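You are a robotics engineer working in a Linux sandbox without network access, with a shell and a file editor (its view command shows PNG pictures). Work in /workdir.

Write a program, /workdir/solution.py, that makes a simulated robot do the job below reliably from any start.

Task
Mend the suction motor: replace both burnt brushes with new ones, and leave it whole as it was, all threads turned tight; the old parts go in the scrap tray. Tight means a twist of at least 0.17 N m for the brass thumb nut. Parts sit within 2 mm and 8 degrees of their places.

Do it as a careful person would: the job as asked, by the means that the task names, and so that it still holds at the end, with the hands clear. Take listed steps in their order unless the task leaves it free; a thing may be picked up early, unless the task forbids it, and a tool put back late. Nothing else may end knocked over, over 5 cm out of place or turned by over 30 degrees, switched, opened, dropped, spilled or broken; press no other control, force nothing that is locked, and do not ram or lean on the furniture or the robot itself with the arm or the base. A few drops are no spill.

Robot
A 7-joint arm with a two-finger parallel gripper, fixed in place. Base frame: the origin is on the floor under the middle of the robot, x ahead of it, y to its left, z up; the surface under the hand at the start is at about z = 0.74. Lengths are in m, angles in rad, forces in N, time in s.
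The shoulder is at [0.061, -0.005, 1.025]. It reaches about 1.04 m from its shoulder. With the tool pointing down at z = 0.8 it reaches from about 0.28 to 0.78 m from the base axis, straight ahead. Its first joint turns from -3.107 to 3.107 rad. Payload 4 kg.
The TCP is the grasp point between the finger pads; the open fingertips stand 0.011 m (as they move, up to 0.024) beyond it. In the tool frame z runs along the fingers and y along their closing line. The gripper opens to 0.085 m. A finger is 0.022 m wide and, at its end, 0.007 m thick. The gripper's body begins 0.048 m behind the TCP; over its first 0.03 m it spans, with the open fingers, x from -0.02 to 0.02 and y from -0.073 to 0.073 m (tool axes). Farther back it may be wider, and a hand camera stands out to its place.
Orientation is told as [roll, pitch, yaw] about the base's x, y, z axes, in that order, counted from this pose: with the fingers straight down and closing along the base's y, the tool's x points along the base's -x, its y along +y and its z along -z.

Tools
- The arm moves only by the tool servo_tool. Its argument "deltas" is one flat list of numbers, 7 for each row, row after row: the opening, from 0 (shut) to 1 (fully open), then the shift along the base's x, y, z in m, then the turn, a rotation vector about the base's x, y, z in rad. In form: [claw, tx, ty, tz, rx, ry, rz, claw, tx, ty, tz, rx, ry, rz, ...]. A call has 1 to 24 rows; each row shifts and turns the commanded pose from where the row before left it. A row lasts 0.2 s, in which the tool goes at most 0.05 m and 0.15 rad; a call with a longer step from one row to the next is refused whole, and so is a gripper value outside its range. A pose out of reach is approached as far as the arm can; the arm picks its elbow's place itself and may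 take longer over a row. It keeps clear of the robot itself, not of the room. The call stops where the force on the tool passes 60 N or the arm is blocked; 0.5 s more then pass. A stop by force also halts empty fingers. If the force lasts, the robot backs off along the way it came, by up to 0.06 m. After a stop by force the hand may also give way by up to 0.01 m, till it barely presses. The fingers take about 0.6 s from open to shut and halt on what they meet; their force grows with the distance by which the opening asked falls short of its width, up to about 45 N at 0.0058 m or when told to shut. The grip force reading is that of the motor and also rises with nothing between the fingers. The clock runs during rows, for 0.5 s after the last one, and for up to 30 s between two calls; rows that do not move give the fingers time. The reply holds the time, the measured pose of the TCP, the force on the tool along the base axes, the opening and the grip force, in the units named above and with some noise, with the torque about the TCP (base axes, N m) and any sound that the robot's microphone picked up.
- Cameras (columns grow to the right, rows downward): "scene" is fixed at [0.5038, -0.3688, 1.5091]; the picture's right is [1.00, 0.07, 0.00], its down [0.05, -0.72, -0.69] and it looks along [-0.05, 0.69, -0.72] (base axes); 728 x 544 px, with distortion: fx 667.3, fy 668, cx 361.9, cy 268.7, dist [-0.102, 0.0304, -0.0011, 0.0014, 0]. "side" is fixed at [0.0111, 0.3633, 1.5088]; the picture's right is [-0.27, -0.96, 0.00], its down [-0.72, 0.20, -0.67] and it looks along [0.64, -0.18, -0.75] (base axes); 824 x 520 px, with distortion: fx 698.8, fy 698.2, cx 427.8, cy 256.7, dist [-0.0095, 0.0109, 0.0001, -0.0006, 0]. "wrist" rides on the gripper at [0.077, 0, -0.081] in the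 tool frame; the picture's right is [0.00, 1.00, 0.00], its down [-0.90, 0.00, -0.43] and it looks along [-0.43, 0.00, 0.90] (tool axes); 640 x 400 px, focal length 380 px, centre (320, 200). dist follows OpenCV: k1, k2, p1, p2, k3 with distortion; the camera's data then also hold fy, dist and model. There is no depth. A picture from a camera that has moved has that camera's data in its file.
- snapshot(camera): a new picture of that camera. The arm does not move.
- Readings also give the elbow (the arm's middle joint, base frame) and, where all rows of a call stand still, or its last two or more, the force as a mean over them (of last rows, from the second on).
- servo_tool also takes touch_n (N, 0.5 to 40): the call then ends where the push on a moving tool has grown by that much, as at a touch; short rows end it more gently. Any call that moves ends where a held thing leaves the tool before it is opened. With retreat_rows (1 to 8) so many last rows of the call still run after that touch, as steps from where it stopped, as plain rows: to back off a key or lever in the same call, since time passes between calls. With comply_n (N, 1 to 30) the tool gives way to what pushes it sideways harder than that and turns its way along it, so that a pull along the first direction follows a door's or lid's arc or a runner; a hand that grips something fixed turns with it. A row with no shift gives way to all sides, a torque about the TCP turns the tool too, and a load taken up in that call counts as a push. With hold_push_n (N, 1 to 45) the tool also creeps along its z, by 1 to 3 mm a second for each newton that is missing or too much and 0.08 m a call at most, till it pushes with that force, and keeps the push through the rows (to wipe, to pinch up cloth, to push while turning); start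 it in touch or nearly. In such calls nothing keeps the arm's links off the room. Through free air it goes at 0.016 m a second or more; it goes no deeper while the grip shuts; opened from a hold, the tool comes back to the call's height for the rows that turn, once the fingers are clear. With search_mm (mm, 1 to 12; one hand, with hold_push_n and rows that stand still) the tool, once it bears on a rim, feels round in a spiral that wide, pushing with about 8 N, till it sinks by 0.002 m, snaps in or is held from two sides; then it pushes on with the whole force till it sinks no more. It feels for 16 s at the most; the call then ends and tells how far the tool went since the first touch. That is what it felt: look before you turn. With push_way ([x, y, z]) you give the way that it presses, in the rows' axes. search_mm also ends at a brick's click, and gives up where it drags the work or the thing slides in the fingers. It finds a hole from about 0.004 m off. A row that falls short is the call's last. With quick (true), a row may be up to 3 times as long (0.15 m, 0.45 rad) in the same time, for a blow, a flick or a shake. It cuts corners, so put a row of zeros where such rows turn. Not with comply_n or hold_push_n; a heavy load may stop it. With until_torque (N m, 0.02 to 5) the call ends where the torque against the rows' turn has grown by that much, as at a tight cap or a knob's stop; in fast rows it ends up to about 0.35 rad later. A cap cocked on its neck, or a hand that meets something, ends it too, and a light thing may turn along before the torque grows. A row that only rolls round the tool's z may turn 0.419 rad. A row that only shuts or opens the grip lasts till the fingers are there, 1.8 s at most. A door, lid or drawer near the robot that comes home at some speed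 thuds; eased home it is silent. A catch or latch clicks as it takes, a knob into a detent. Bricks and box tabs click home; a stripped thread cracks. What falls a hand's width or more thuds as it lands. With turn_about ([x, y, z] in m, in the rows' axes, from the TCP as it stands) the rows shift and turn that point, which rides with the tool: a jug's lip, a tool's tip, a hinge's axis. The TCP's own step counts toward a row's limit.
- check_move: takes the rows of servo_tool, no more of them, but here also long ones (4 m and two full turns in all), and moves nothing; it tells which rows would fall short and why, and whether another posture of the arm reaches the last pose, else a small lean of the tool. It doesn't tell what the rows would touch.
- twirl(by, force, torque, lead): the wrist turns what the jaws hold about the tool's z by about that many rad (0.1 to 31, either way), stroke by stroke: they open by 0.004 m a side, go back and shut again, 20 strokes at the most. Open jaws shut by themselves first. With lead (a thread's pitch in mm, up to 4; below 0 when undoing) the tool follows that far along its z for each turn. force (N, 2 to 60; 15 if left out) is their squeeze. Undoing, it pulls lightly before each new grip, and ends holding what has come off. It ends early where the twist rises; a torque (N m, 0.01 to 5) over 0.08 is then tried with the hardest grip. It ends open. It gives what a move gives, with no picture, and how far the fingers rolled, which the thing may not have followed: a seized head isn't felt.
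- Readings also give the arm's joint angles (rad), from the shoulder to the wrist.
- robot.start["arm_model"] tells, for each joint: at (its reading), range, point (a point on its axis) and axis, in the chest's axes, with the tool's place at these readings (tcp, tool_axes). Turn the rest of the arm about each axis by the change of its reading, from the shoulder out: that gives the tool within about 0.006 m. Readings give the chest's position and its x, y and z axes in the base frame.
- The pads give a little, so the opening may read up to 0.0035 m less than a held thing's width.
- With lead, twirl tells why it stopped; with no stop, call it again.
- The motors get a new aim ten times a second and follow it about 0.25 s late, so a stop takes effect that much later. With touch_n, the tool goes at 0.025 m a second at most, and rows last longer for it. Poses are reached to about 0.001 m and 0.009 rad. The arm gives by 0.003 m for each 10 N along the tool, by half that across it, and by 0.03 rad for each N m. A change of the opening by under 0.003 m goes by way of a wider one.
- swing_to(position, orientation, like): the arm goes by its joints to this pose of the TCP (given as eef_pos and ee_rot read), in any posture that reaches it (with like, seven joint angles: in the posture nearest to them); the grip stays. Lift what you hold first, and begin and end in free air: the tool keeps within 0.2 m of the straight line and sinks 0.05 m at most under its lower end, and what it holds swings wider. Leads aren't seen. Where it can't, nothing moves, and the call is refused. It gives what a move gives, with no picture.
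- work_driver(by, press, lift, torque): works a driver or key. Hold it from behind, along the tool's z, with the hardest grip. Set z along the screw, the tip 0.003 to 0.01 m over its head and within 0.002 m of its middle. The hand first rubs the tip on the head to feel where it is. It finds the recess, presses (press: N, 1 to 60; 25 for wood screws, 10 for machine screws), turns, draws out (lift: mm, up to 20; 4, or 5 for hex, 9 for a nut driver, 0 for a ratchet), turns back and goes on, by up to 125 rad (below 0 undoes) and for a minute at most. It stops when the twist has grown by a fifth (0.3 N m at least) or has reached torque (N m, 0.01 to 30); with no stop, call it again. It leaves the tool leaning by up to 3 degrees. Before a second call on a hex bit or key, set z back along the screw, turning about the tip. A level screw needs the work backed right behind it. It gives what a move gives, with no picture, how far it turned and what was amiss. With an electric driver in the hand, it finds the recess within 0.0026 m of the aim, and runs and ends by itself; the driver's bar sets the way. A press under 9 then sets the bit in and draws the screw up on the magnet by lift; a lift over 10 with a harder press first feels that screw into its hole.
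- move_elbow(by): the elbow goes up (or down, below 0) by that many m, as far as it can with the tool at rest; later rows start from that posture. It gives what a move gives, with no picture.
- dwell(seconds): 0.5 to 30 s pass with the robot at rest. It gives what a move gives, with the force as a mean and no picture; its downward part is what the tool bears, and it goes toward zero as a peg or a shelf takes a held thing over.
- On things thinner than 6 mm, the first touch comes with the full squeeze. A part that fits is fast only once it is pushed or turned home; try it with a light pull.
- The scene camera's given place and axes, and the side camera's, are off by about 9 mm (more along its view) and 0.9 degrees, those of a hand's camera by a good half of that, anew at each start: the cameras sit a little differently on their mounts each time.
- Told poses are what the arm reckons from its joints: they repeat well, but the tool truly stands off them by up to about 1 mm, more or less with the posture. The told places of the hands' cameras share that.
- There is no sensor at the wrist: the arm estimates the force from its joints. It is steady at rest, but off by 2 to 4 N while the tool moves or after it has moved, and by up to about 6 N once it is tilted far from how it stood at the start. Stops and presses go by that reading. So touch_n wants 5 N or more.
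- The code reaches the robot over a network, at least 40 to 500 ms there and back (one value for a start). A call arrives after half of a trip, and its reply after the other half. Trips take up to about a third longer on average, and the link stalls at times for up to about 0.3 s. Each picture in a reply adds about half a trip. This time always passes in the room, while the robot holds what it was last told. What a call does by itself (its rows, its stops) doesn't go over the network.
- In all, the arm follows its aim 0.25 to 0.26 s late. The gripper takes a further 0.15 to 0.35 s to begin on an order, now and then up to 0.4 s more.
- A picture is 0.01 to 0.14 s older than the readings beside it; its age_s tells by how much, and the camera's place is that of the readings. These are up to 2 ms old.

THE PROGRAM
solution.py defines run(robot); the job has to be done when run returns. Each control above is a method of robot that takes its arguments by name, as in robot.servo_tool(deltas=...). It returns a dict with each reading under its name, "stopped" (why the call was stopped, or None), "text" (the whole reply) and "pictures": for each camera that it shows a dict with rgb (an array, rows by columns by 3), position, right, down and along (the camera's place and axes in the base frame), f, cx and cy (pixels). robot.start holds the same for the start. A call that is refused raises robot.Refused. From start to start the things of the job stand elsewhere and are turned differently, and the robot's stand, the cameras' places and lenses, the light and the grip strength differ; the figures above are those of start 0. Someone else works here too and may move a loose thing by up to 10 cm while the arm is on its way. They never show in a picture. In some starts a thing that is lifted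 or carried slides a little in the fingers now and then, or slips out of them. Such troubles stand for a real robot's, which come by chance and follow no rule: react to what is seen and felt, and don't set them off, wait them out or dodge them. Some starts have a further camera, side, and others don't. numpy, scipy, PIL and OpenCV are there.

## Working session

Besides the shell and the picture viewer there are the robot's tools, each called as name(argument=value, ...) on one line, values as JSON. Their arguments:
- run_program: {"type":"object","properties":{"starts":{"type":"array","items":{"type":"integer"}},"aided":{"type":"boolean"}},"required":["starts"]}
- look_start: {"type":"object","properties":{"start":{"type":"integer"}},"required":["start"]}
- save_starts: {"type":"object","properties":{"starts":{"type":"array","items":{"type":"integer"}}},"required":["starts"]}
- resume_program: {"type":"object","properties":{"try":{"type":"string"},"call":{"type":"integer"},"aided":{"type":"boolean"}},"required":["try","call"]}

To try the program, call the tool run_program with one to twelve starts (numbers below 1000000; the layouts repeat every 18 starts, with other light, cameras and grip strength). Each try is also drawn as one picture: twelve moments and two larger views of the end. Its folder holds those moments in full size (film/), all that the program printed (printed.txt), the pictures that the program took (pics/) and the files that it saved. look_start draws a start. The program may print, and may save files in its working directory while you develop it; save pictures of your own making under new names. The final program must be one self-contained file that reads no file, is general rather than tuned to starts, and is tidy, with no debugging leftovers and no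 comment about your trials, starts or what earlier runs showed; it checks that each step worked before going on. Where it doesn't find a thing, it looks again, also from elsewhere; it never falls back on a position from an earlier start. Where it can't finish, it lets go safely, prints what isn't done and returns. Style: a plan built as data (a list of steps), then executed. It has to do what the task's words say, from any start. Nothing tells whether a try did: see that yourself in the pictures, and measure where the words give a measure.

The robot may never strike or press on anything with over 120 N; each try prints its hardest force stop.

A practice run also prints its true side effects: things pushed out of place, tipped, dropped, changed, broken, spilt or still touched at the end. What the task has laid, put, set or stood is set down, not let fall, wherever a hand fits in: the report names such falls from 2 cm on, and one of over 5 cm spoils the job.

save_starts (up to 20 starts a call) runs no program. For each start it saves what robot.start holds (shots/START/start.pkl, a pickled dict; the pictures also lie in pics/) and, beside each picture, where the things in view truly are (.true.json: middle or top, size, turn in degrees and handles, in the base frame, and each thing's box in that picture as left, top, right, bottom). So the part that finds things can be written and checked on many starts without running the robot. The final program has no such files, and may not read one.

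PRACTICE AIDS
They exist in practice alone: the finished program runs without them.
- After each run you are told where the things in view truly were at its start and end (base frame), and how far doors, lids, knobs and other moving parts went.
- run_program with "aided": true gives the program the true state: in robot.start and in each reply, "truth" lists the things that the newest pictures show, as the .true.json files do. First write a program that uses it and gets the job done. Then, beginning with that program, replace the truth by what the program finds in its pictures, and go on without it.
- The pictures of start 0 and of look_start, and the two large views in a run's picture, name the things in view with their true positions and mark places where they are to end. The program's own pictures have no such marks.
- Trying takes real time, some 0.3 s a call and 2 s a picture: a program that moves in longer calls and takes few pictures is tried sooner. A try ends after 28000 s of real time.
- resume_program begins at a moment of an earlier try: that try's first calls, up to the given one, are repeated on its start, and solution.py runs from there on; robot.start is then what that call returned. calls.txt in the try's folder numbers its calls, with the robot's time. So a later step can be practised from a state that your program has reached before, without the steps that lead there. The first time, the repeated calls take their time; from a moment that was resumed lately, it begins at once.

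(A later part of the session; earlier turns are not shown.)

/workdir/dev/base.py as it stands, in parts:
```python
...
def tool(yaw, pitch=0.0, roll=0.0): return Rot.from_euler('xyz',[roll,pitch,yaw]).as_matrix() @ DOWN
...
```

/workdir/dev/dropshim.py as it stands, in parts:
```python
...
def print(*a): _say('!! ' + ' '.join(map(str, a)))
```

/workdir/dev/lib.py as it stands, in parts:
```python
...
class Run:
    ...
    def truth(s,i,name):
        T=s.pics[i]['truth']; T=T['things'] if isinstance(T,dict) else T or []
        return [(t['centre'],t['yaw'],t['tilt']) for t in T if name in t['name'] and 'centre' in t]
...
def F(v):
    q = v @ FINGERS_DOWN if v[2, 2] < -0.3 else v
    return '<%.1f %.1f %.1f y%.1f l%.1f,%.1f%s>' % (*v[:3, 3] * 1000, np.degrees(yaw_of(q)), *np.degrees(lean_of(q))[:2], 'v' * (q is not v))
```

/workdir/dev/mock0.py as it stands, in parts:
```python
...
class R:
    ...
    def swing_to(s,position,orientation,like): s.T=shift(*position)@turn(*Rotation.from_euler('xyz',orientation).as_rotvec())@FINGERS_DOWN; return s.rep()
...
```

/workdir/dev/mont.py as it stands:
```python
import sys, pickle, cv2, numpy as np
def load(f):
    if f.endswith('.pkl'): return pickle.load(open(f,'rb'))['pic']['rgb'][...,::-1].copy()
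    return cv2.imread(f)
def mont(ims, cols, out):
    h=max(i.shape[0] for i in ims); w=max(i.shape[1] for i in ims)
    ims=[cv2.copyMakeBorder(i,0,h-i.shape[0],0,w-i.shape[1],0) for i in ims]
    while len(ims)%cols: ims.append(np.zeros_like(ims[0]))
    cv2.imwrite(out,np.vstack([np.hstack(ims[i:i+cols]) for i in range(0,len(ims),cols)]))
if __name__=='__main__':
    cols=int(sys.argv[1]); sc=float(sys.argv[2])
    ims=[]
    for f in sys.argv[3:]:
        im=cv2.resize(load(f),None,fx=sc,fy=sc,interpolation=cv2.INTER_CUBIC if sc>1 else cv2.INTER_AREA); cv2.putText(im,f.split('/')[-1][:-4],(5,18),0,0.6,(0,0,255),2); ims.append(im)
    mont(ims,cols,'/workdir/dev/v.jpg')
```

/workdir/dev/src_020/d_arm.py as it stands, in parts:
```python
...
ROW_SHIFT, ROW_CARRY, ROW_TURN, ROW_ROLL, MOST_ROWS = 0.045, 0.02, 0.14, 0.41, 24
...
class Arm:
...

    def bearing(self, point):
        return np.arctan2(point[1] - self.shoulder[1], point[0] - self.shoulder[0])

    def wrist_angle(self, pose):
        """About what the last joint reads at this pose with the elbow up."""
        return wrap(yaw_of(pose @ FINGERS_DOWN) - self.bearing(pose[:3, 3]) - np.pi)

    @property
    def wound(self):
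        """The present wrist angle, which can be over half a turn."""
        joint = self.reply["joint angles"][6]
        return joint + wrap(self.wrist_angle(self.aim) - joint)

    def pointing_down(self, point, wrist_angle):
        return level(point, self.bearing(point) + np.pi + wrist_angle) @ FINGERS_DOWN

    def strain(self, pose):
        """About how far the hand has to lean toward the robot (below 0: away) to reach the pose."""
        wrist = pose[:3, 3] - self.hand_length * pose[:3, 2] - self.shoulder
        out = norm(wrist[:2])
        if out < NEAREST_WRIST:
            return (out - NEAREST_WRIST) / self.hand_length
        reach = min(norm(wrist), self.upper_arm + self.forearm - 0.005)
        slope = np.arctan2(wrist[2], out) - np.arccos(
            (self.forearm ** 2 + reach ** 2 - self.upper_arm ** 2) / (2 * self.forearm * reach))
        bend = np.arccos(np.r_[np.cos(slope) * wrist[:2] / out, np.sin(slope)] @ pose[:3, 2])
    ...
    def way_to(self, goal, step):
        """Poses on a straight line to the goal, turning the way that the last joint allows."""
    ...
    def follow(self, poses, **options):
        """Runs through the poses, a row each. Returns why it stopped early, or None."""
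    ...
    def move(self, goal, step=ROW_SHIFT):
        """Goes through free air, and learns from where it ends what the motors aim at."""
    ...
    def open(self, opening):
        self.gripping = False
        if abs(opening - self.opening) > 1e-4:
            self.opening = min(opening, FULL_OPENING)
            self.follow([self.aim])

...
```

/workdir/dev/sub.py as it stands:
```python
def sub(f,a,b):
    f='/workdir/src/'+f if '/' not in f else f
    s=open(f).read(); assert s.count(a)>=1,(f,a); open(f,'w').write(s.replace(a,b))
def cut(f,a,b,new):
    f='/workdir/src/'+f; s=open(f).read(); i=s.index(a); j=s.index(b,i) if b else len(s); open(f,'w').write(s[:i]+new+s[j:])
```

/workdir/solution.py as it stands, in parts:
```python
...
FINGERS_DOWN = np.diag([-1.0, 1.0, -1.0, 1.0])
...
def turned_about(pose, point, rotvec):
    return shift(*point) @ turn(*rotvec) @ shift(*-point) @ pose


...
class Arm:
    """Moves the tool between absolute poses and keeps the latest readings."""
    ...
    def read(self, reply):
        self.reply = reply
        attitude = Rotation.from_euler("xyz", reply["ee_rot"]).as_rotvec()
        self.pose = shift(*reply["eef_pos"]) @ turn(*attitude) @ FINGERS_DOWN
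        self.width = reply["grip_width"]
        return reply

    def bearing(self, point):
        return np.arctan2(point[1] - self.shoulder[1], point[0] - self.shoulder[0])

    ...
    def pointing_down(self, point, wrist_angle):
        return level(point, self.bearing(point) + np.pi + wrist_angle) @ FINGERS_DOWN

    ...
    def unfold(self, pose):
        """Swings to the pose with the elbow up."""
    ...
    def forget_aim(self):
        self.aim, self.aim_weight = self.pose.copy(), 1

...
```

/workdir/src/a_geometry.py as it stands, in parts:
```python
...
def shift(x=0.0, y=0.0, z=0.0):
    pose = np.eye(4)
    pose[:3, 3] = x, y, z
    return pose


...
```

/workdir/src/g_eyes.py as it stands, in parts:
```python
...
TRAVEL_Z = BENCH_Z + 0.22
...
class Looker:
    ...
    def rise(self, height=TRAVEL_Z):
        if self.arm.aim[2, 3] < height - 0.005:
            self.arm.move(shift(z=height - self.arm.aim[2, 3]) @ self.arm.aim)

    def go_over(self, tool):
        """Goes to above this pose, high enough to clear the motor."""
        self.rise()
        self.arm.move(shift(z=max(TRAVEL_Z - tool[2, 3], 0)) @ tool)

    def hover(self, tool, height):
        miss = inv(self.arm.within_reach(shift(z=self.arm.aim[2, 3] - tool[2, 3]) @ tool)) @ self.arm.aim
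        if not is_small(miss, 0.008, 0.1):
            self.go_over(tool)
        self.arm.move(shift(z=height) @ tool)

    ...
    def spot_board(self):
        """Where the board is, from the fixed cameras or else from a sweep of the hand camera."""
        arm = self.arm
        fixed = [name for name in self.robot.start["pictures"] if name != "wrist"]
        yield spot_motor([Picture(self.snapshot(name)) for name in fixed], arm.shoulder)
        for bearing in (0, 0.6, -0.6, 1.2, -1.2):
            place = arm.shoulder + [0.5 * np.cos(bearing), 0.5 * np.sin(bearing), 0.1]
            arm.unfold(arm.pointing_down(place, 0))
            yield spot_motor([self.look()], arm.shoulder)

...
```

```bash
cd /workdir && cat > dev/joints.py <<'E'
import pickle,sys,numpy as np
np.set_printoptions(precision=2,suppress=True,linewidth=200)
D=pickle.load(open(f'/workdir/runs/{sys.argv[1]}/log.pkl','rb')); L=D['log']; t0,t1=map(float,sys.argv[2:4]); st=int(sys.argv[4]) if len(sys.argv)>4 else 1
for n,k,o,c in [l for l in L if t0<=l[2].get('t',-1)<=t1][::st]:
    print(c,int(o['t']),n[:5],(np.array(o['eef_pos'])*1000).round(0),np.array(o['ee_rot']),'q',np.array(o['joint angles']),f"e{o['elbow'][2]:.2f}",(o['stopped'] or '')[:30],'OOR'*('out of reach' in o['text']))
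E
python3 -c "
import pickle,numpy as np
np.set_printoptions(precision=3,suppress=True,linewidth=200)
D=pickle.load(open('/workdir/runs/021_start35/log.pkl','rb'))
m=D['start']['arm_model']
for k,v in m.items(): print(k, np.array(v) if not isinstance(v,str) else v)
print([l[2]['text'] for l in D['log'] if l[3]==490])
"
python3 dev/joints.py 021_start35 700 990 4; echo; python3 dev/joints.py 021_start2 730 775 1
```

```text
at [ 1.28   0.097  0.005  1.504 -0.001  1.541  1.866]
range [[-3.054  3.054]
 [-2.199  2.199]
 [-3.054  3.054]
 [ 0.035  2.531]
 [-3.054  3.054]
 [-2.042  2.042]
 [-3.054  3.054]]
point [[ 0.06   0.    -0.128]
 [ 0.065 -0.002  0.   ]
 [ 0.077  0.016  0.209]
 [ 0.077  0.037  0.419]
 [ 0.131  0.238  0.413]
 [ 0.162  0.34   0.41 ]
 [ 0.162  0.34   0.242]]
axis [[ 0.     0.     1.   ]
 [-0.958  0.287  0.   ]
 [-0.028 -0.092 -0.995]
 [-0.957  0.291 -0.001]
 [-0.291 -0.956  0.029]
 [-0.957  0.291  0.001]
 [ 0.001 -0.     1.   ]]
slides [False False False False False False False]
tcp [0.162 0.34  0.1  ]
tool_axes [[-1.    -0.     0.001]
 [-0.     1.     0.   ]
 [-0.001  0.    -1.   ]]
["t: 984.7\neef_pos: [0.4951, 0.4007, 0.9601]\nee_rot: [0.0, 0.002, -2.977]\nwrist_force: [0.1, 0.2, 1.4]\nft_torque: [0.03, 0.03, -0.13]\ngrip_width: 0.0228\nfinger_force: 38.8\njoint angles: [1.22, 1.304, 1.977, 1.07, 1.625, -2.049, -3.058]\nelbow: [0.2141, 0.3779, 1.1299]\nout of reach, approached as far as the arm can: row 8 (row 8: joint 6, 7 at its end (1 is at the shoulder); short by 0.006 m and 0.122 rad)\njoints allow a turn about the tool's z of: [0.0, -6.109]\nchest position: [0.0001, 0.0001, 1.0247]\nchest axes: [[1.0, 0.0, 0.0], [0.0, 1.0, 0.0], [0.0, 0.0, 1.0]]"]
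325 700 servo [470. 488. 960.] [ 0.    0.   -2.36] q [ 0.73  0.91 -0.42  0.76  0.33  1.51 -0.24] e1.28  
330 706 servo [ 374.  419. 1020.] [ 0.    0.   -2.22] q [ 0.64  0.59 -0.53  1.21  0.29  1.42 -0.21] e1.38  
337 718 servo [425. 503. 961.] [-0.    0.87 -2.47] q [ 1.74  0.62  0.93  1.98  1.02 -0.17 -1.54] e1.36  
342 733 servo [430. 505. 960.] [ 0.42 -0.08 -0.53] q [ 0.41  0.77 -1.01  1.47  0.97  0.94  1.  ] e1.33  
347 741 servo [425. 504. 768.] [-0.   -0.65  0.54] q [ 0.64  1.04 -0.75  1.8   1.93  0.88  1.07] e1.24  
352 754 servo [378. 440. 960.] [ 0.    0.91 -2.2 ] q [ 0.07  0.77 -1.32  2.24  2.17  0.84 -1.87] e1.33  
357 763 servo [377. 440. 807.] [ 0.    0.91 -2.19] q [ 0.24  1.23 -1.06  2.33  2.66  1.21 -2.06] e1.17  
363 772 servo [397. 467. 793.] [ 0.   -0.51 -2.2 ] q [ 0.86  1.46 -0.91  0.27  0.83  2.02 -0.14] e1.08  
368 781 servo [395. 464. 962.] [ 0.   -0.34 -2.19] q [ 0.77  1.14 -0.98  0.49  0.78  2.03 -0.25] e1.21  
373 787 servo [ 474.  517. 1020.] [-0.   -0.   -2.25] q [ 0.81  1.1  -1.01  0.23  0.93  1.91 -0.12] e1.22  
380 797 servo [399. 473. 960.] [ 0.    0.   -1.95] q [ 0.51  0.96 -1.15  1.07  0.85  1.55 -0.24] e1.27  
385 806 servo [411. 473. 768.] [ 0.   -0.65 -3.1 ] q [ 0.6   1.51 -0.97  0.38  0.48  1.84 -0.9 ] e1.06  
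390 819 servo [371. 411. 960.] [ 0.    0.91 -2.22] q [ 0.17  0.5  -1.    2.33  2.4   0.59 -2.26] e1.40  
395 827 servo [371. 410. 807.] [ 0.    0.91 -2.21] q [ 0.34  1.07 -0.81  2.42  2.78  1.17 -2.37] e1.23  
400 837 servo [390. 436. 814.] [ 0.   -0.57 -2.22] q [ 0.79  1.38 -0.79  0.43  0.67  2.01 -0.2 ] e1.11  
405 845 servo [393. 439. 788.] [-0.   -0.59 -2.21] q [ 0.82  1.45 -0.76  0.34  0.68  2.03 -0.15] e1.08  
411 857 servo [414. 441. 772.] [-0.01  0.91 -2.77] q [ 0.92  1.01 -0.43  2.09  2.19  1.13 -2.79] e1.25  
416 865 servo [427. 447. 960.] [-0.01  0.    3.  ] q [ 0.54  0.82 -0.78  1.1   0.55  1.41 -1.37] e1.31  
421 872 servo [428. 448. 779.] [0. 0. 3.] q [ 0.54  1.04 -0.7   1.31  0.69  1.04 -1.49] e1.24  
426 881 servo [534. 376. 960.] [ 0.   -0.    2.34] q [ 0.41  0.86 -0.65  0.95  0.48  1.46 -1.73] e1.30  
432 890 servo [ 668.  316. 1020.] [-0.    0.07 -2.66] q [ 0.41  1.08 -0.76  0.22  0.7   1.82 -0.09] e1.23  
440 902 servo [427. 594. 961.] [ 0.16  0.87 -1.74] q [ 0.84  0.6  -0.13  1.72  1.33 -0.14 -0.98] e1.37  
445 909 servo [427. 591. 812.] [-0.01  0.87 -1.86] q [ 1.02  0.9   0.21  1.78  0.84 -0.57 -0.63] e1.29  
450 916 servo [427. 591. 786.] [ 0.    0.87 -1.86] q [ 1.03  0.95  0.23  1.77  0.79 -0.61 -0.58] e1.27  
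456 929 servo [423. 462. 775.] [ 0.01 -0.7  -1.26] q [ 1.32  1.47  1.04  0.48  2.67 -1.82 -2.13] e1.06 stopped in row 8: the force on 
461 936 servo [428. 445. 960.] [-0.   -0.   -1.79] q [ 1.34  0.88  1.08  1.13  2.4  -1.52 -2.2 ] e1.29  
466 943 servo [428. 446. 779.] [-0.   -0.   -1.79] q [ 1.34  1.09  0.97  1.35  2.23 -1.18 -2.07] e1.22  
471 952 servo [485. 406. 960.] [-0.    0.   -2.97] q [ 1.24  1.3   1.98  1.09  1.63 -2.05 -3.06] e1.13  
475 960 servo [ 572.  416. 1020.] [-0.   -0.   -2.46] q [ 0.85  1.09  1.4   0.32  1.89 -1.97 -2.96] e1.21  
482 971 servo [455. 428. 826.] [ 0.   -0.   -1.99] q [ 1.39  1.24  1.43  1.31  1.93 -1.52 -2.1 ] e1.15  
487 979 servo [455. 427. 798.] [-0.    0.   -1.99] q [ 1.39  1.28  1.41  1.33  1.89 -1.49 -2.08] e1.14  
492 986 servo [495. 399. 960.] [ 0.    0.   -2.99] q [ 1.22  1.3   1.98  1.08  1.63 -2.05 -3.07] e1.13  OOR

396 731 servo [ 456.  120. 1020.] [ 0.01 -0.   -2.85] q [ 2.57 -0.54  1.84  1.64  0.53  1.38 -0.5 ] e1.39  
398 733 servo [ 456.  -20. 1020.] [-0.   0.   3.1] q [ 2.16 -0.5   1.82  1.7   0.49  1.34 -0.48] e1.40  
400 735 servo [ 316. -161. 1019.] [0.   0.   2.58] q [ 1.16 -0.31  1.44  1.96  0.33  1.24 -0.4 ] e1.43  
402 738 servo [ 317. -160. 1019.] [0.   0.   2.58] q [ 1.16 -0.31  1.44  1.96  0.33  1.25 -0.4 ] e1.43  
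403 741 servo [306.  57. 960.] [ 0.   -0.64  1.96] q [ 1.87 -0.51  1.95  2.11 -0.11  1.13 -1.07] e1.39  
404 743 servo [306.  58. 815.] [ 0.   -0.64  1.96] q [ 2.14 -0.84  2.28  2.25  0.14  0.68 -1.09] e1.31  
406 744 servo [306.  59. 783.] [ 0.   -0.64  1.96] q [ 2.18 -0.92  2.35  2.25  0.19  0.6  -1.09] e1.28  
407 746 servo [306.  60. 768.] [ 0.   -0.64  1.96] q [ 2.21 -0.96  2.39  2.25  0.21  0.56 -1.09] e1.27  
408 747 servo [306.  60. 768.] [ 0.   -0.64  1.96] q [ 2.21 -0.95  2.39  2.25  0.21  0.56 -1.09] e1.27  
409 749 servo [306.  59. 781.] [ 0.   -0.64  1.96] q [ 2.19 -0.92  2.36  2.26  0.19  0.59 -1.1 ] e1.28  
411 752 servo [306.  59. 960.] [ 0.   -0.64  1.96] q [ 1.88 -0.52  1.95  2.11 -0.11  1.13 -1.08] e1.39  
412 756 servo [ 360. -116.  960.] [-0.01  0.91  1.72] q [ 2.85 -0.45  2.28  2.32  1.14  1.42 -2.77] e1.41  
414 758 servo [ 360. -117.  875.] [0.01 0.9  1.73] q [ 3.06 -0.68  2.54  2.38  1.31  1.3  -3.06] e1.35  OOR
415 760 servo [ 360. -116.  960.] [0.01 0.9  1.73] q [ 2.89 -0.42  2.35  2.31  1.13  1.38 -2.73] e1.41  
416 761 servo [ 360. -116.  960.] [-0.01  0.91  1.72] q [ 2.9  -0.42  2.36  2.32  1.13  1.38 -2.75] e1.41  
418 763 servo [ 361. -117.  877.] [0.   0.9  1.72] q [ 3.06 -0.68  2.54  2.38  1.31  1.3  -3.06] e1.35  OOR
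419 765 servo [ 361. -117.  960.] [0.   0.9  1.72] q [ 2.9  -0.42  2.36  2.31  1.13  1.37 -2.74] e1.41  
420 766 servo [ 359. -116.  960.] [0.   0.9  1.72] q [ 2.9  -0.42  2.36  2.32  1.13  1.37 -2.74] e1.41  
422 768 servo [ 360. -117.  874.] [0.   0.9  1.72] q [ 3.06 -0.68  2.54  2.39  1.31  1.3  -3.07] e1.35  OOR
423 770 servo [ 361. -116.  960.] [0.01 0.91 1.73] q [ 2.9  -0.42  2.36  2.31  1.13  1.38 -2.73] e1.41  
424 771 servo [ 360. -117.  960.] [0.   0.9  1.72] q [ 2.9  -0.42  2.36  2.32  1.13  1.37 -2.73] e1.41  
426 773 servo [ 361. -116.  875.] [0.   0.91 1.72] q [ 3.06 -0.68  2.54  2.38  1.31  1.3  -3.07] e1.35  OOR
```

```bash
cd /workdir && python3 - <<'E'
import pickle,glob,numpy as np
np.set_printoptions(precision=2,suppress=True,linewidth=200)
for d in sorted(glob.glob('runs/019*')+glob.glob('runs/021*')):
    D=pickle.load(open(d+'/log.pkl','rb')); q=np.array([l[2]['joint angles'] for l in D['log']])
    print(d[5:],'start',np.array(D['start']['joint angles'])[[1,2,4,5]],'first',q[0][[1,2,4,5]],'max|q3|,|q5|',abs(q[:,[2,4]]).max(0),'min q2,q6',q[:,[1,5]].min(0),'last',q[-1][[1,2,4,5]])
E
cat src/*.py > solution.py; cat >> solution.py <<'E'
def run(robot):
    np.set_printoptions(precision=2,suppress=True,linewidth=200)
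    arm = Arm(robot)
    b = arm.bearing(arm.pose[:3,3])
    def at(r,z): return arm.pointing_down(np.r_[arm.shoulder[:2]+r*np.array([np.cos(b),np.sin(b)]),z],0)
    def show(w): print(w, arm.reply['t'], np.array(arm.reply['joint angles']), arm.reply['eef_pos'], arm.reply['elbow'][2], arm.reply.get('stopped'))
    def swing(pose, like):
        att = Rotation.from_matrix((pose @ FINGERS_DOWN)[:3, :3]).as_euler("xyz")
        try:
            arm.read(robot.swing_to(position=pose[:3,3].tolist(), orientation=att.tolist(), like=[float(x) for x in like])); arm.forget_aim(); show('swing')
        except robot.Refused as e: print('refused', e)
    arm.unfold(at(.4,1.1)); show('unfold')
    print('flip wrist')
    swing(at(.4,1.1),[b+.5,.5,1,1.3,2.4,-1.5,-2.2])
    arm.read(robot.move_elbow(by=0.3)); show('elbow'); print(arm.reply['text'][-400:])
    swing(at(.4,1.1),[b,.5,0,1.3,0,1.3,0])
    print('flip shoulder')
    swing(at(.4,1.1),[b+2,-.5,1.9,1.6,.5,1.4,0])
    arm.read(robot.move_elbow(by=0.3)); show('elbow')
    swing(at(.4,1.1),[b,.5,0,1.3,0,1.3,0])
    print('through level')
    out = turned_about(at(.55,1.1), at(.55,1.1)[:3,3], -1.0*np.array([-np.sin(b),np.cos(b),0]))
    swing(out,[b,.2,0,2,0,0,0])
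    swing(out,[b,.2,0,2,2.6,0,-2.6])
    swing(at(.4,1.1),[b+.5,.5,1,1.3,2.4,-1.5,-2.2])
    arm.read(robot.move_elbow(by=0.3)); show('elbow')
    swing(at(.4,1.1),[b,.5,0,1.3,0,1.3,0])
    swing(out,[b,.2,0,2,0,0,0])
    swing(at(.4,1.1),[b,.5,0,1.3,0,1.3,0])
E
```

```text
019_start21 start [ 0.48 -1.31  0.46  1.57] first [ 0.86  0.04 -0.03  1.77] max|q3|,|q5| [1.29 0.99] min q2,q6 [0.08 0.7 ] last [ 1.    0.16 -0.15  1.79]
019_start22 start [0.13 0.01 0.   1.58] first [ 0.57  0.21 -0.12  1.52] max|q3|,|q5| [1.62 1.17] min q2,q6 [0.33 0.54] last [ 0.51 -0.07  0.04  1.49]
019_start24 start [ 0.31 -0.01  0.    1.4 ] first [ 0.7   0.32 -0.21  1.62] max|q3|,|q5| [1.34 2.83] min q2,q6 [0.16 0.48] last [ 1.04 -0.74  0.69  1.93]
019_start26 start [ 0.57  1.64 -0.57  1.68] first [ 0.56  0.23 -0.12  1.51] max|q3|,|q5| [1.64 1.22] min q2,q6 [0.22 0.4 ] last [ 0.48 -0.1   0.06  1.46]
019_start28 start [ 0.15  1.   -0.13  1.46] first [ 0.74  0.31 -0.21  1.65] max|q3|,|q5| [1.55 1.24] min q2,q6 [0.44 0.65] last [ 0.73  0.28 -0.18  1.67]
019_start29 start [ 0.43 -1.2   0.4   1.51] first [ 0.35 -0.14  0.05  1.38] max|q3|,|q5| [1.71 1.22] min q2,q6 [0.26 0.47] last [ 0.35 -0.24  0.09  1.4 ]
019_start30 start [ 0.25 -0.04  0.01  1.44] first [ 0.78  0.37 -0.26  1.7 ] max|q3|,|q5| [1.56 1.22] min q2,q6 [0.4 0.6] last [ 0.68  0.17 -0.1   1.63]
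019_start32 start [ 0.07 -0.01  0.    1.56] first [ 1.02  0.36 -0.33  1.77] max|q3|,|q5| [1.22 1.02] min q2,q6 [0.54 0.84] last [ 1.01  0.95 -0.86  1.9 ]
019_start33 start [ 0.27 -0.01  0.    1.45] first [ 1.01  0.34 -0.32  1.91] max|q3|,|q5| [1.2  1.03] min q2,q6 [0.59 0.38] last [ 0.99  0.83 -0.72  1.93]
019_start35 start [ 0.1   0.01 -0.    1.54] first [ 0.69  0.32 -0.2   1.61] max|q3|,|q5| [1.51 1.13] min q2,q6 [0.38 0.58] last [ 0.62  0.21 -0.11  1.58]
019_start36 start [ 0.58  1.59 -0.58  1.57] first [ 0.6   0.18 -0.1   1.54] max|q3|,|q5| [1.45 2.84] min q2,q6 [0.26 0.43] last [ 0.94 -0.09 -0.04  2.06]
019_start37 start [ 0.35  0.6  -0.2   1.36] first [ 0.54 -0.02  0.02  1.49] max|q3|,|q5| [1.56 1.13] min q2,q6 [0.16 0.16] last [ 0.49 -0.08  0.04  1.49]
021_start0 start [ 0.18 -0.45  0.08  1.46] first [ 0.63  0.31 -0.18  1.56] max|q3|,|q5| [1.56 2.62] min q2,q6 [ 0.07 -1.55] last [ 0.96  1.42 -0.96  1.42]
021_start11 start [ 0.42 -1.19  0.39  1.53] first [ 0.41 -0.02  0.01  1.41] max|q3|,|q5| [2.47 2.29] min q2,q6 [-1.57  0.55] last [-0.89 -1.64 -0.94  1.82]
021_start14 start [0.08 0.   0.   1.54] first [ 1.    0.38 -0.34  1.8 ] max|q3|,|q5| [1.17 0.98] min q2,q6 [0.54 0.73] last [ 0.98  0.73 -0.66  1.69]
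021_start2 start [ 0.04  0.03 -0.    1.52] first [0.42 0.   0.   1.42] max|q3|,|q5| [2.76 1.43] min q2,q6 [-1.27  0.43] last [-0.89  2.33  0.62  1.8 ]
021_start23 start [ 0.59  1.61 -0.59  1.58] first [ 0.86  0.08 -0.07  1.77] max|q3|,|q5| [1.41 2.22] min q2,q6 [ 0.38 -1.02] last [ 0.98  0.14 -0.13  1.67]
021_start25 start [ 0.32 -0.03  0.01  1.35] first [ 0.94  0.2  -0.17  1.86] max|q3|,|q5| [1.36 1.13] min q2,q6 [ 0.37 -0.49] last [ 0.98  0.09 -0.08  1.51]
021_start28 start [ 0.15  1.   -0.13  1.46] first [ 0.74  0.32 -0.21  1.65] max|q3|,|q5| [1.52 1.47] min q2,q6 [0.22 0.64] last [ 0.98 -0.    0.01  1.56]
021_start3 start [ 0.13 -0.02  0.    1.6 ] first [ 0.85  0.04 -0.03  1.75] max|q3|,|q5| [1.51 1.2 ] min q2,q6 [0.29 0.26] last [ 0.98  0.1  -0.1   1.66]
021_start33 start [ 0.27 -0.01  0.    1.45] first [ 0.99  0.28 -0.25  1.88] max|q3|,|q5| [1.27 1.02] min q2,q6 [ 0.45 -0.23] last [ 0.99  0.55 -0.51  1.52]
021_start35 start [ 0.1   0.01 -0.    1.54] first [ 0.69  0.32 -0.21  1.61] max|q3|,|q5| [2.08 2.89] min q2,q6 [ 0.4  -2.05] last [ 1.04  1.4   1.86 -1.94]
021_start4 start [ 0.15 -0.01  0.    1.43] first [ 0.54  0.01 -0.    1.49] max|q3|,|q5| [1.5  1.22] min q2,q6 [0.07 0.47] last [ 0.67 -0.02  0.02  1.03]
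021_start6 start [-0.37  1.31  0.36  1.67] first [ 0.74  0.34 -0.23  1.66] max|q3|,|q5| [1.38 1.06] min q2,q6 [0.35 0.54] last [ 0.98 -0.03  0.03  1.66]
```

run_program(starts=[0], aided=true)

```text
start 0: the program ran to its end; ended at 103 s after 14 calls; force stops 0; side effects: none; picture: runs/022_start0/film.png
truly, at the start (base frame, m): blue carbon brush middle [0.425, 0.28, 0.748], turned 95.0 degrees; blue carbon brush middle [0.483, 0.317, 0.748], turned -92.0 degrees; end bracket middle [0.535, 0.238, 0.86], turned -45.0 degrees; brass thumb nut middle [0.568, 0.271, 0.869], turned -45.0 degrees; brass thumb nut middle [0.503, 0.206, 0.869], turned -45.0 degrees; white cooling fan middle [0.535, 0.238, 0.883], turned -45.0 degrees; burnt brush middle [0.558, 0.215, 0.842], turned -45.0 degrees; burnt brush middle [0.512, 0.261, 0.842], turned 135.0 degrees; scrap top [0.705, 0.147, 0.744], turned -45.0 degrees; suction motor middle [0.542, 0.245, 0.818], turned -45.0 degrees
truly, at the end (base frame, m): blue carbon brush middle [0.425, 0.28, 0.748], turned 95.0 degrees; blue carbon brush middle [0.483, 0.317, 0.748], turned -92.0 degrees; end bracket middle [0.535, 0.238, 0.86], turned -45.0 degrees; brass thumb nut middle [0.568, 0.271, 0.869], turned -45.0 degrees; brass thumb nut middle [0.503, 0.206, 0.869], turned -45.0 degrees; white cooling fan middle [0.535, 0.238, 0.883], turned -45.0 degrees; burnt brush middle [0.558, 0.215, 0.842], turned -45.0 degrees; burnt brush middle [0.512, 0.261, 0.842], turned 135.0 degrees; scrap top [0.705, 0.147, 0.744], turned -45.0 degrees; suction motor middle [0.542, 0.245, 0.818], turned -45.0 degrees; motor leaflet middle [0.686, 0.429, 0.873], turned -45.0 degrees
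unfold 8.0 [ 0.42  0.22 -0.24  1.45  0.05  1.49 -0.05] [0.3874, 0.2286, 1.0999] 1.4361 None
flip wrist
swing 19.4 [ 1.55  0.63  1.73  1.48  2.51 -1.74 -2.44] [0.3881, 0.2292, 1.1001] 1.3601 None
elbow 22.5 [ 1.01  0.22  0.52  1.46  3.04 -1.49 -3.02] [0.3883, 0.2289, 1.0999] 1.435 None
0.2289, 1.0999]
ee_rot: [0.0, -0.002, -2.529]
wrist_force: [-0.8, -0.6, 0.7]
ft_torque: [0.21, -0.03, -0.07]
grip_width: 0.0853
finger_force: 0.0
joint angles: [1.009, 0.218, 0.518, 1.461, 3.035, -1.492, -3.021]
elbow: [0.115, 0.0761, 1.435]
out of reach, approached as far as the arm can: row 1
chest position: [0.0001, 0.0001, 1.0247]
chest axes: [[1.0, 0.0, 0.0], [0.0, 1.0, 0.0], [0.0, 0.0, 1.0]]
swing 34.5 [ 0.42  0.22 -0.24  1.44  0.06  1.49 -0.06] [0.3885, 0.2291, 1.1] 1.436 None
flip shoulder
swing 41.5 [ 2.83 -0.4   1.84  1.48  0.39  1.54 -0.37] [0.388, 0.2289, 1.1002] 1.4138 None
elbow 43.2 [ 2.84 -0.39  1.86  1.48  0.38  1.54 -0.35] [0.3879, 0.2289, 1.1004] 1.416 None
swing 50.1 [ 0.43  0.22 -0.23  1.45  0.06  1.48 -0.06] [0.3879, 0.2284, 1.0996] 1.4358 None
through level
swing 55.2 [ 0.57  0.07 -0.04  2.1   0.1  -0.03 -0.09] [0.5111, 0.315, 1.1003] 1.444 None
swing 63.2 [ 0.44  0.08 -0.17  2.1  -0.09 -0.04  0.1 ] [0.5117, 0.3146, 1.1005] 1.444 None
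swing 72.3 [ 1.55  0.63  1.72  1.48  2.51 -1.74 -2.44] [0.3883, 0.2294, 1.0992] 1.361 None
elbow 75.4 [ 1.02  0.21  0.53  1.47  3.03 -1.49 -3.02] [0.3883, 0.2288, 1.0997] 1.435 None
swing 92.5 [ 0.42  0.22 -0.24  1.44  0.05  1.49 -0.05] [0.3882, 0.2286, 1.0996] 1.4361 None
swing 97.7 [ 0.57  0.07 -0.04  2.1   0.09 -0.03 -0.09] [0.5109, 0.3146, 1.1002] 1.4439 None
swing 102.9 [ 0.41  0.22 -0.26  1.44  0.06  1.49 -0.06] [0.3881, 0.2283, 1.1001] 1.436 None
```

```bash
cd /workdir && python3 - <<'E'
exec(open('dev/sub.py').read())
sub('d_arm.py','''    def pointing_down(self, point, wrist_angle):
''','''    @property
    def twisted(self):
        """Whether the shoulder or the wrist has swung over to its other side, which narrows the reach."""
        joints = self.reply["joint angles"]
        return any(joints[bend] < -0.1 and abs(joints[twist]) > 1.2 for bend, twist in ((1, 2), (5, 4)))

    def high_place(self, bearing, distance):
        return self.shoulder + [distance * np.cos(bearing), distance * np.sin(bearing), 0.1]

    def pointing_down(self, point, wrist_angle):
''')
sub('g_eyes.py','''        self.rise()
        self.arm.move(shift(z=max(TRAVEL_Z - tool[2, 3], 0)) @ tool)
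''','''        self.rise()
        for _ in range(2):
            if self.arm.twisted:
                self.untwist()
            self.arm.move(shift(z=max(TRAVEL_Z - tool[2, 3], 0)) @ tool)
            if not self.arm.twisted:
                break
''')
sub('g_eyes.py','''    def go_over(self, tool):
''','''    def untwist(self):
        """Swings the arm back to its usual posture, high up and away from the wall."""
        arm = self.arm
        place = arm.high_place(arm.bearing(self.bench.motor[:3, 3]), 0.36)
        arm.follow(arm.way_to(arm.pointing_down(place, arm.wound), ROW_CARRY))
        arm.unfold(arm.pointing_down(place, 0))

    def go_over(self, tool):
''')
sub('g_eyes.py','''            place = arm.shoulder + [0.5 * np.cos(bearing), 0.5 * np.sin(bearing), 0.1]
            arm.unfold(arm.pointing_down(place, 0))
''','''            arm.unfold(arm.pointing_down(arm.high_place(bearing, 0.5), 0))
''')
E
cat dev/show.py; for r in 021_start0:350:420 021_start4:330:400 021_start11:30:80; do IFS=: read a b c <<< $r; echo $a; awk -v b=$b -v c=$c '$1>=b && $1<=c' runs/$a/trace.txt | cut -c1-150 | head -32; done
```

```text
# show.py cols scale run:idx[m][@x,y,w,h] ...   (m = colour masks)
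exec(open('/workdir/dev/lib.py').read())
ims=[]; R={}; sc=float(sys.argv[2])
for a in sys.argv[3:]:
    if ':' in a: r,a=a.split(':')
    a,_,box=a.partition('@'); R.setdefault(r,None); R[r]=R[r] or Run(r); m,p=R[r].at(int(a.rstrip('mb')))
    im=cm(p) if a.endswith('m') else cv2.resize(np.dstack([m.bench.bare[::-1,::-1]*200]*3).astype(np.uint8),(400,400),interpolation=0) if a.endswith('b') else p.rgb[...,::-1].astype(np.uint8)
    if box: x,y,w,h=map(int,box.split(',')); im=cv2.resize(im[y:y+h,x:x+w],(640,640*h//w),interpolation=cv2.INTER_CUBIC)
    im=cv2.resize(im,None,fx=sc,fy=sc,interpolation=cv2.INTER_AREA); cv2.putText(im,f'{r[9:]}#{a}',(4,16),0,.55,(0,0,255),2); ims.append(im)
mont(ims,int(sys.argv[1]),'/workdir/dev/v.jpg')
021_start0
 356.0 feel <534.6 237.7 922.7 y135.2 l-0.0,-0.0v><534.7 237.9 922.3 y135.4 l-0.1,0.1v>  -> True
 356.0 pic#20 call 153 lift w=26.5 elbow 1.36
 356.0 measure_held  -> 0.78 <-0.2 -0.2 31.6 y-179.8 l0.1,0.8v>
 356.0 choose_parking  -> <583.2 51.0 771.7 y128.3 l0.8,0.6v>
 356.0    DRILL drop at row 1/3
 359.5 !! Trouble with 'lift the end bracket off': the part slipped out of the fingers
 363.3 pic#21 call 158 look_round w=36.0 elbow 1.39
 365.1 pic#22 call 160 look_round w=36.0 elbow 1.30
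 367.1 pic#23 call 162 look_round w=36.0 elbow 1.41
 367.1 identified  -> 0.24 <263.4 402.0 759.7 y134.5 l0.0,0.0v>
 367.1 identified  -> 0.30 <428.2 139.6 907.0 y41.0 l12.2,-23.9v> cpu1.6
 367.1 see_anywhere  -> False cpu2.4
 371.9 pic#24 call 164 look_round w=36.0 elbow 1.36
 374.4 pic#25 call 166 look_round w=36.0 elbow 1.32
 376.9 pic#26 call 168 look_round w=36.0 elbow 1.24
 376.9 identified  -> 0.23 <259.4 400.8 756.9 y-45.8 l0.0,0.0v>
 376.9 identified  -> 0.0638 <545.8 242.7 892.2 y-90.4 l0.0,0.0v>
 376.9 identified  -> 0.17 <424.4 107.8 889.6 y107.3 l0.0,0.0>
 376.9 identified  -> 0.0550 <526.5 255.9 891.3 y169.5 l29.5,-9.0v>
 376.9 identified  -> 0.0000 
 376.9 see_anywhere  -> False cpu5.2
 385.0 pic#27 call 170 look_round w=36.0 elbow 1.44
 386.8 pic#28 call 172 look_round w=36.0 elbow 1.44
 389.1 pic#29 call 174 look_round w=36.0 elbow 1.42
 389.1 identified  -> 0.23 <259.4 400.8 756.9 y-45.8 l0.0,0.0v>
 389.1 identified  -> 0.30 <220.3 364.0 756.7 y-44.2 l0.0,0.0v> cpu1.8
 389.1 identified  -> 0.24 <420.4 31.8 827.0 y-75.7 l0.0,0.0v> cpu1.9
 389.1 identified  -> 0.0638 <545.8 242.7 892.2 y-90.4 l0.0,0.0v>
 389.1 identified  -> 0.23 <374.1 106.7 827.0 y-162.8 l25.0,0.1>
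 389.1 identified  -> 0.0550 <526.5 255.9 891.3 y169.5 l29.5,-9.0v>
 389.1 identified  -> 0.0000 
 389.1 see_anywhere  -> False cpu8.6
021_start4
 332.5 feel <209.6 542.6 909.4 y37.8 l0.0,-0.0v><209.4 542.6 909.3 y37.6 l0.0,0.2v>  -> True
 335.3 feel <209.6 542.6 928.4 y37.8 l0.0,-0.0v><209.7 542.6 929.1 y37.6 l0.1,0.1v>  -> True
 335.3 pic#16 call 132 lift w=22.4 elbow 1.25
 335.3 measure_held  -> 0.86 <-0.6 -0.1 39.4 y-0.0 l0.3,0.4v>
 335.3 choose_parking  -> <29.2 514.7 779.4 y27.9 l0.2,-0.4v>
 340.3 pic#17 call 135 park w=22.4 elbow 1.30
 340.3 measure_held  -> 0.85 <-0.7 -0.1 39.5 y-0.0 l0.4,0.5v>
 340.3 choose_parking  -> <41.1 526.7 779.5 y26.5 l0.2,-0.4v>
 347.4 feel <41.1 526.7 776.5 y26.5 l0.2,-0.4v><41.0 526.6 779.8 y26.3 l0.0,-0.7v> stopped in row 8: the force on the tool changed by -> False
 350.4 pic#18 call 141 set_down w=31.2 elbow 1.24
 350.4 identified  -> 0.93 <42.1 526.7 740.0 y1.8 l0.0,0.0>
 350.4 see_loose <42.1 526.7 740.0 y26.3 l0.0,0.0> -> 
 350.4 == lift the end bracket off
 362.0 pic#19 call 147 take_out w=36.4 elbow 1.36
 362.0 measure_motor  -> <209.6 497.5 740.3 y-0.1 l0.0,0.0> 0.75
 365.4 feel <209.6 497.5 882.8 y179.9 l0.0,0.0v><209.6 497.8 882.6 y-179.8 l0.1,0.0v>  -> True
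 372.0 feel <209.6 497.5 922.9 y179.9 l-0.0,-0.0v><209.6 498.0 922.9 y-179.8 l0.2,0.0v>  -> True
 372.0 pic#20 call 152 lift w=26.5 elbow 1.36
 372.0 measure_held  -> 0.75 <-0.2 -0.1 31.1 y-179.8 l0.1,0.6v>
 372.0 choose_parking  -> <372.4 400.9 771.1 y146.2 l0.3,0.4v>
 372.0    DRILL drop at row 1/3
 376.0 !! Trouble with 'lift the end bracket off': the part slipped out of the fingers
 380.4 pic#21 call 157 look_round w=36.0 elbow 1.39
 382.5 pic#22 call 159 look_round w=36.0 elbow 1.31
 385.2 pic#23 call 161 look_round w=36.0 elbow 1.37
 385.2 identified  -> 0.0426 <190.3 490.7 852.7 y160.8 l0.0,0.0v>
 385.2 see_anywhere  -> False
 389.0 pic#24 call 163 look_round w=36.0 elbow 1.40
 391.9 pic#25 call 165 look_round w=36.0 elbow 1.26
 394.7 pic#26 call 167 look_round w=36.0 elbow 1.32
 394.7 identified  -> 0.0473 <212.8 504.8 890.7 y-44.7 l0.0,0.0v>
 394.7 identified  -> 0.29 <-98.5 407.5 762.8 y-45.6 l0.0,0.0v> cpu1.8
021_start11
  41.3 pic#7 call 16 take_out w=27.3 elbow 1.40
  41.3 measure_motor  -> <497.4 -109.8 740.3 y-89.7 l0.0,0.0> 0.91
  44.0 feel <497.4 -109.8 908.8 y90.3 l0.0,0.0v><497.6 -109.9 908.9 y90.1 l-0.0,0.1v>  -> True
  48.1    call 20 [0.4979, -0.1098, 0.9293] heard: pop
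  48.1 feel <497.4 -109.8 928.8 y90.3 l-0.0,0.0v><497.9 -109.8 929.3 y90.1 l-0.1,0.1v> heard: pop -> True
  48.1 pic#8 call 21 lift w=18.0 elbow 1.40
  48.1 measure_held  -> 0.84 <-0.4 -0.1 37.8 y180.0 l-0.1,-0.4v>
  48.1 choose_parking  -> <467.1 34.1 777.9 y70.2 l-0.5,0.2v>
  48.1    DRILL drop at row 0/3
  50.9 !! Trouble with 'pull the fan off': the part slipped out of the fingers
  54.9 pic#9 call 26 look_round w=26.8 elbow 1.43
  56.7 pic#10 call 28 look_round w=26.8 elbow 1.38
  58.7 pic#11 call 30 look_round w=26.8 elbow 1.42
  58.7 identified  -> 0.35 <476.7 -97.7 884.1 y-46.5 l-29.6,-28.1v>
  58.7 see_anywhere  -> False
  61.7 pic#12 call 32 look_round w=26.8 elbow 1.44
  64.2 pic#13 call 34 look_round w=26.8 elbow 1.36
  66.7 pic#14 call 36 look_round w=26.8 elbow 1.39
  66.7 identified  -> 0.38 <487.1 -109.7 908.3 y46.9 l29.8,-27.9v>
  66.7 identified  -> 0.21 <452.0 -89.0 844.5 y-4.2 l-3.0,-40.7v>
  66.7 identified  -> 0.0000 
  66.7 see_anywhere  -> False
  71.0 pic#15 call 38 look_round w=26.8 elbow 1.44
  73.0 pic#16 call 40 look_round w=26.8 elbow 1.38
  74.8 pic#17 call 42 look_round w=26.8 elbow 1.28
  74.8 identified  -> 0.45 <489.3 -110.3 908.1 y43.3 l27.9,-29.7v>
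  74.8 identified  -> 0.0000 
  74.8 identified  -> 0.21 <452.0 -89.0 844.5 y-4.2 l-3.0,-40.7v>
  74.8 see_anywhere  -> False
  79.5 pic#18 call 44 look_round w=26.8 elbow 1.43
```

```bash
cd /workdir && cat > dev/t18.py <<'E'
exec(open('/workdir/dev/lib.py').read())
for name,i,part in (('021_start0',21,'bracket'),('021_start4',21,'bracket'),('021_start11',9,'fan')):
    R=Run(name)
    for j in range(i,i+3):
        m,p=R.at(j); print(name,j,R.truth(j,part),F(m.bench.motor),F(p.tool))
E
python3 dev/t18.py; python3 dev/show.py 3 0.8 021_start0:21 22 23 021_start4:21 22 23 021_start11:9 10 11; cat src/c3_calibrate.py
```

```text
021_start0 21 [([0.535, 0.238, 0.86], -45.0, 0)] <534.7 237.7 740.0 y-44.8 l0.0,0.0> <504.2 207.1 1019.7 y-154.9 l0.0,-0.1v>
021_start0 22 [([0.535, 0.238, 0.86], -45.0, 0)] <534.7 237.7 740.0 y-44.8 l0.0,0.0> <603.3 305.5 1019.5 y-150.6 l0.1,0.1v>
021_start0 23 [([0.535, 0.238, 0.86], -45.0, 0)] <534.7 237.7 740.0 y-44.8 l0.0,0.0> <404.8 305.2 1020.5 y-138.6 l-0.0,-0.1v>
021_start4 21 [([0.21, 0.497, 0.86], 0.0, 0)] <209.6 497.5 740.0 y-0.1 l0.0,0.0> <204.4 445.2 1020.0 y-107.9 l0.3,-0.1v>
021_start4 22 [([0.21, 0.497, 0.86], 0.0, 0)] <209.6 497.5 740.0 y-0.1 l0.0,0.0> <208.4 585.3 1019.8 y-104.3 l0.1,-0.3v>
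021_start4 23 [([0.21, 0.497, 0.86], 0.0, 0)] <209.6 497.5 740.0 y-0.1 l0.0,0.0> <344.0 440.4 1020.0 y-122.7 l0.1,-0.1v>
021_start11 9 [([0.479, -0.112, 0.886], -90.0, 59)] <497.4 -109.8 740.0 y-89.7 l0.0,0.0> <439.4 -104.0 1020.2 y164.6 l-0.0,-0.1v>
021_start11 10 [([0.479, -0.112, 0.886], -90.0, 59)] <497.4 -109.8 740.0 y-89.7 l0.0,0.0> <579.6 -108.2 1020.4 y168.4 l0.0,0.0v>
021_start11 11 [([0.479, -0.112, 0.886], -90.0, 59)] <497.4 -109.8 740.0 y-89.7 l0.0,0.0> <435.5 -244.4 1019.9 y147.1 l-0.2,-0.0v>
def pivoted(pose, change, height):
    """The pose nudged about the point at this height on its axis."""
    return nudged(pose @ shift(z=height), change) @ shift(z=-height)


def fit_stack(picture, pose, stack, prior, spreads):
    """Fits bodies that are fixed to each other, as one. Returns the pose and the edges' support."""
    def views_of(x):
        moved = pivoted(pose, x, 0.1)
        return [(picture, picture.pose, [(prisms, moved @ seat) for prisms, seat in stack], picture.fingers)]
    change, support = fit_edges(views_of, prior, spreads)
    return pivoted(pose, change, 0.1), np.mean(support)


def calibrate(pictures, motor, stack):
    """Finds the hand camera's true mount and the motor's pose from pictures taken all round it.

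    Each picture is fitted alone, which gives a first mount; then all are fitted together.
    Returns the mount, the motor's pose and the edges' support.
    """
    marks = grid([-0.05, 0.05], [-0.05, 0.05], [0.03, 0.13])
    seen = []
    for picture in pictures:
        picture.pose = picture.tool @ CAMERA_MOUNT
        guess, _ = match_near(MOTOR_PATTERN, [picture], motor, 0.03, 0.1, 10)
        pose, _ = max((fit_stack(picture, guess @ shift(z=rise), stack, [0.005] * 3 + [0.012, 0.012, 0.04],
                                 (6, 5, 4, 3, 2, 1.5, 1, 1)) for rise in (-0.006, 0, 0.006)),
                      key=lambda fit: fit[1])
        seen.append(carry_points(inv(picture.pose) @ pose, marks))

    def misses(x):
        camera, places = nudged(CAMERA_MOUNT, x[:6]), carry_points(motor @ level(x[6:9], x[9]), marks)
        gaps = [carry_points(p.tool @ camera, points) - places for p, points in zip(pictures, seen)]
        return np.r_[np.ravel(gaps) / 0.001, x[:6] / 0.01, x[8] / 0.0005]
    first = least_squares(misses, np.zeros(10), loss="soft_l1").x
    mount, motor = nudged(CAMERA_MOUNT, first[:6]), motor @ level(first[6:9], first[9])

    def views_of(x):
        views, stands = [], motor @ level(x[6:9], x[9])
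        for picture, slack in zip(pictures, x[10:].reshape(-1, 6)):
            views.append((picture, nudged(picture.tool, slack) @ nudged(mount, x[:6]),
                          [(prisms, stands @ seat) for prisms, seat in stack], picture.fingers))
        return views
    prior = [0.003] * 3 + [0.01] * 3 + [0.003, 0.003, 0.0001, 0.02] + ([0.0003] * 3 + [0.001] * 3) * len(pictures)
    x, support = fit_edges(views_of, prior, (4, 3, 2, 1.5, 1, 0.8, 0.8))
    return nudged(mount, x[:6]), motor @ level(x[6:9], x[9]), np.mean(support)


def measure_motor(picture, board, motor, stack, others):
    """The motor's pose as this picture shows it, and its edges' support. It has play in its cradle."""
    def moved(pose, x):
        return pivoted(motor, x[:6], 0.11) @ inv(motor) @ pose

    def views_of(x):
        bodies = [(prisms, moved(motor @ seat, x)) for prisms, seat in stack]
        return [(picture, picture.pose, bodies + [(BOARD, moved(board @ level((*x[6:8], 0), x[8]), x))], others)]
    x, support = fit_edges(views_of, [0.002, 0.002, 0.0007, 0.002, 0.002, 0.02, 0.001, 0.001, 0.02],
                           (4, 3, 2, 1.5, 1, 0.8))
    height = carry_points(moved(motor, x), 0.11 * UP)
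    return level(height - 0.11 * UP, yaw_of(moved(motor, x))), support[0][0]
```

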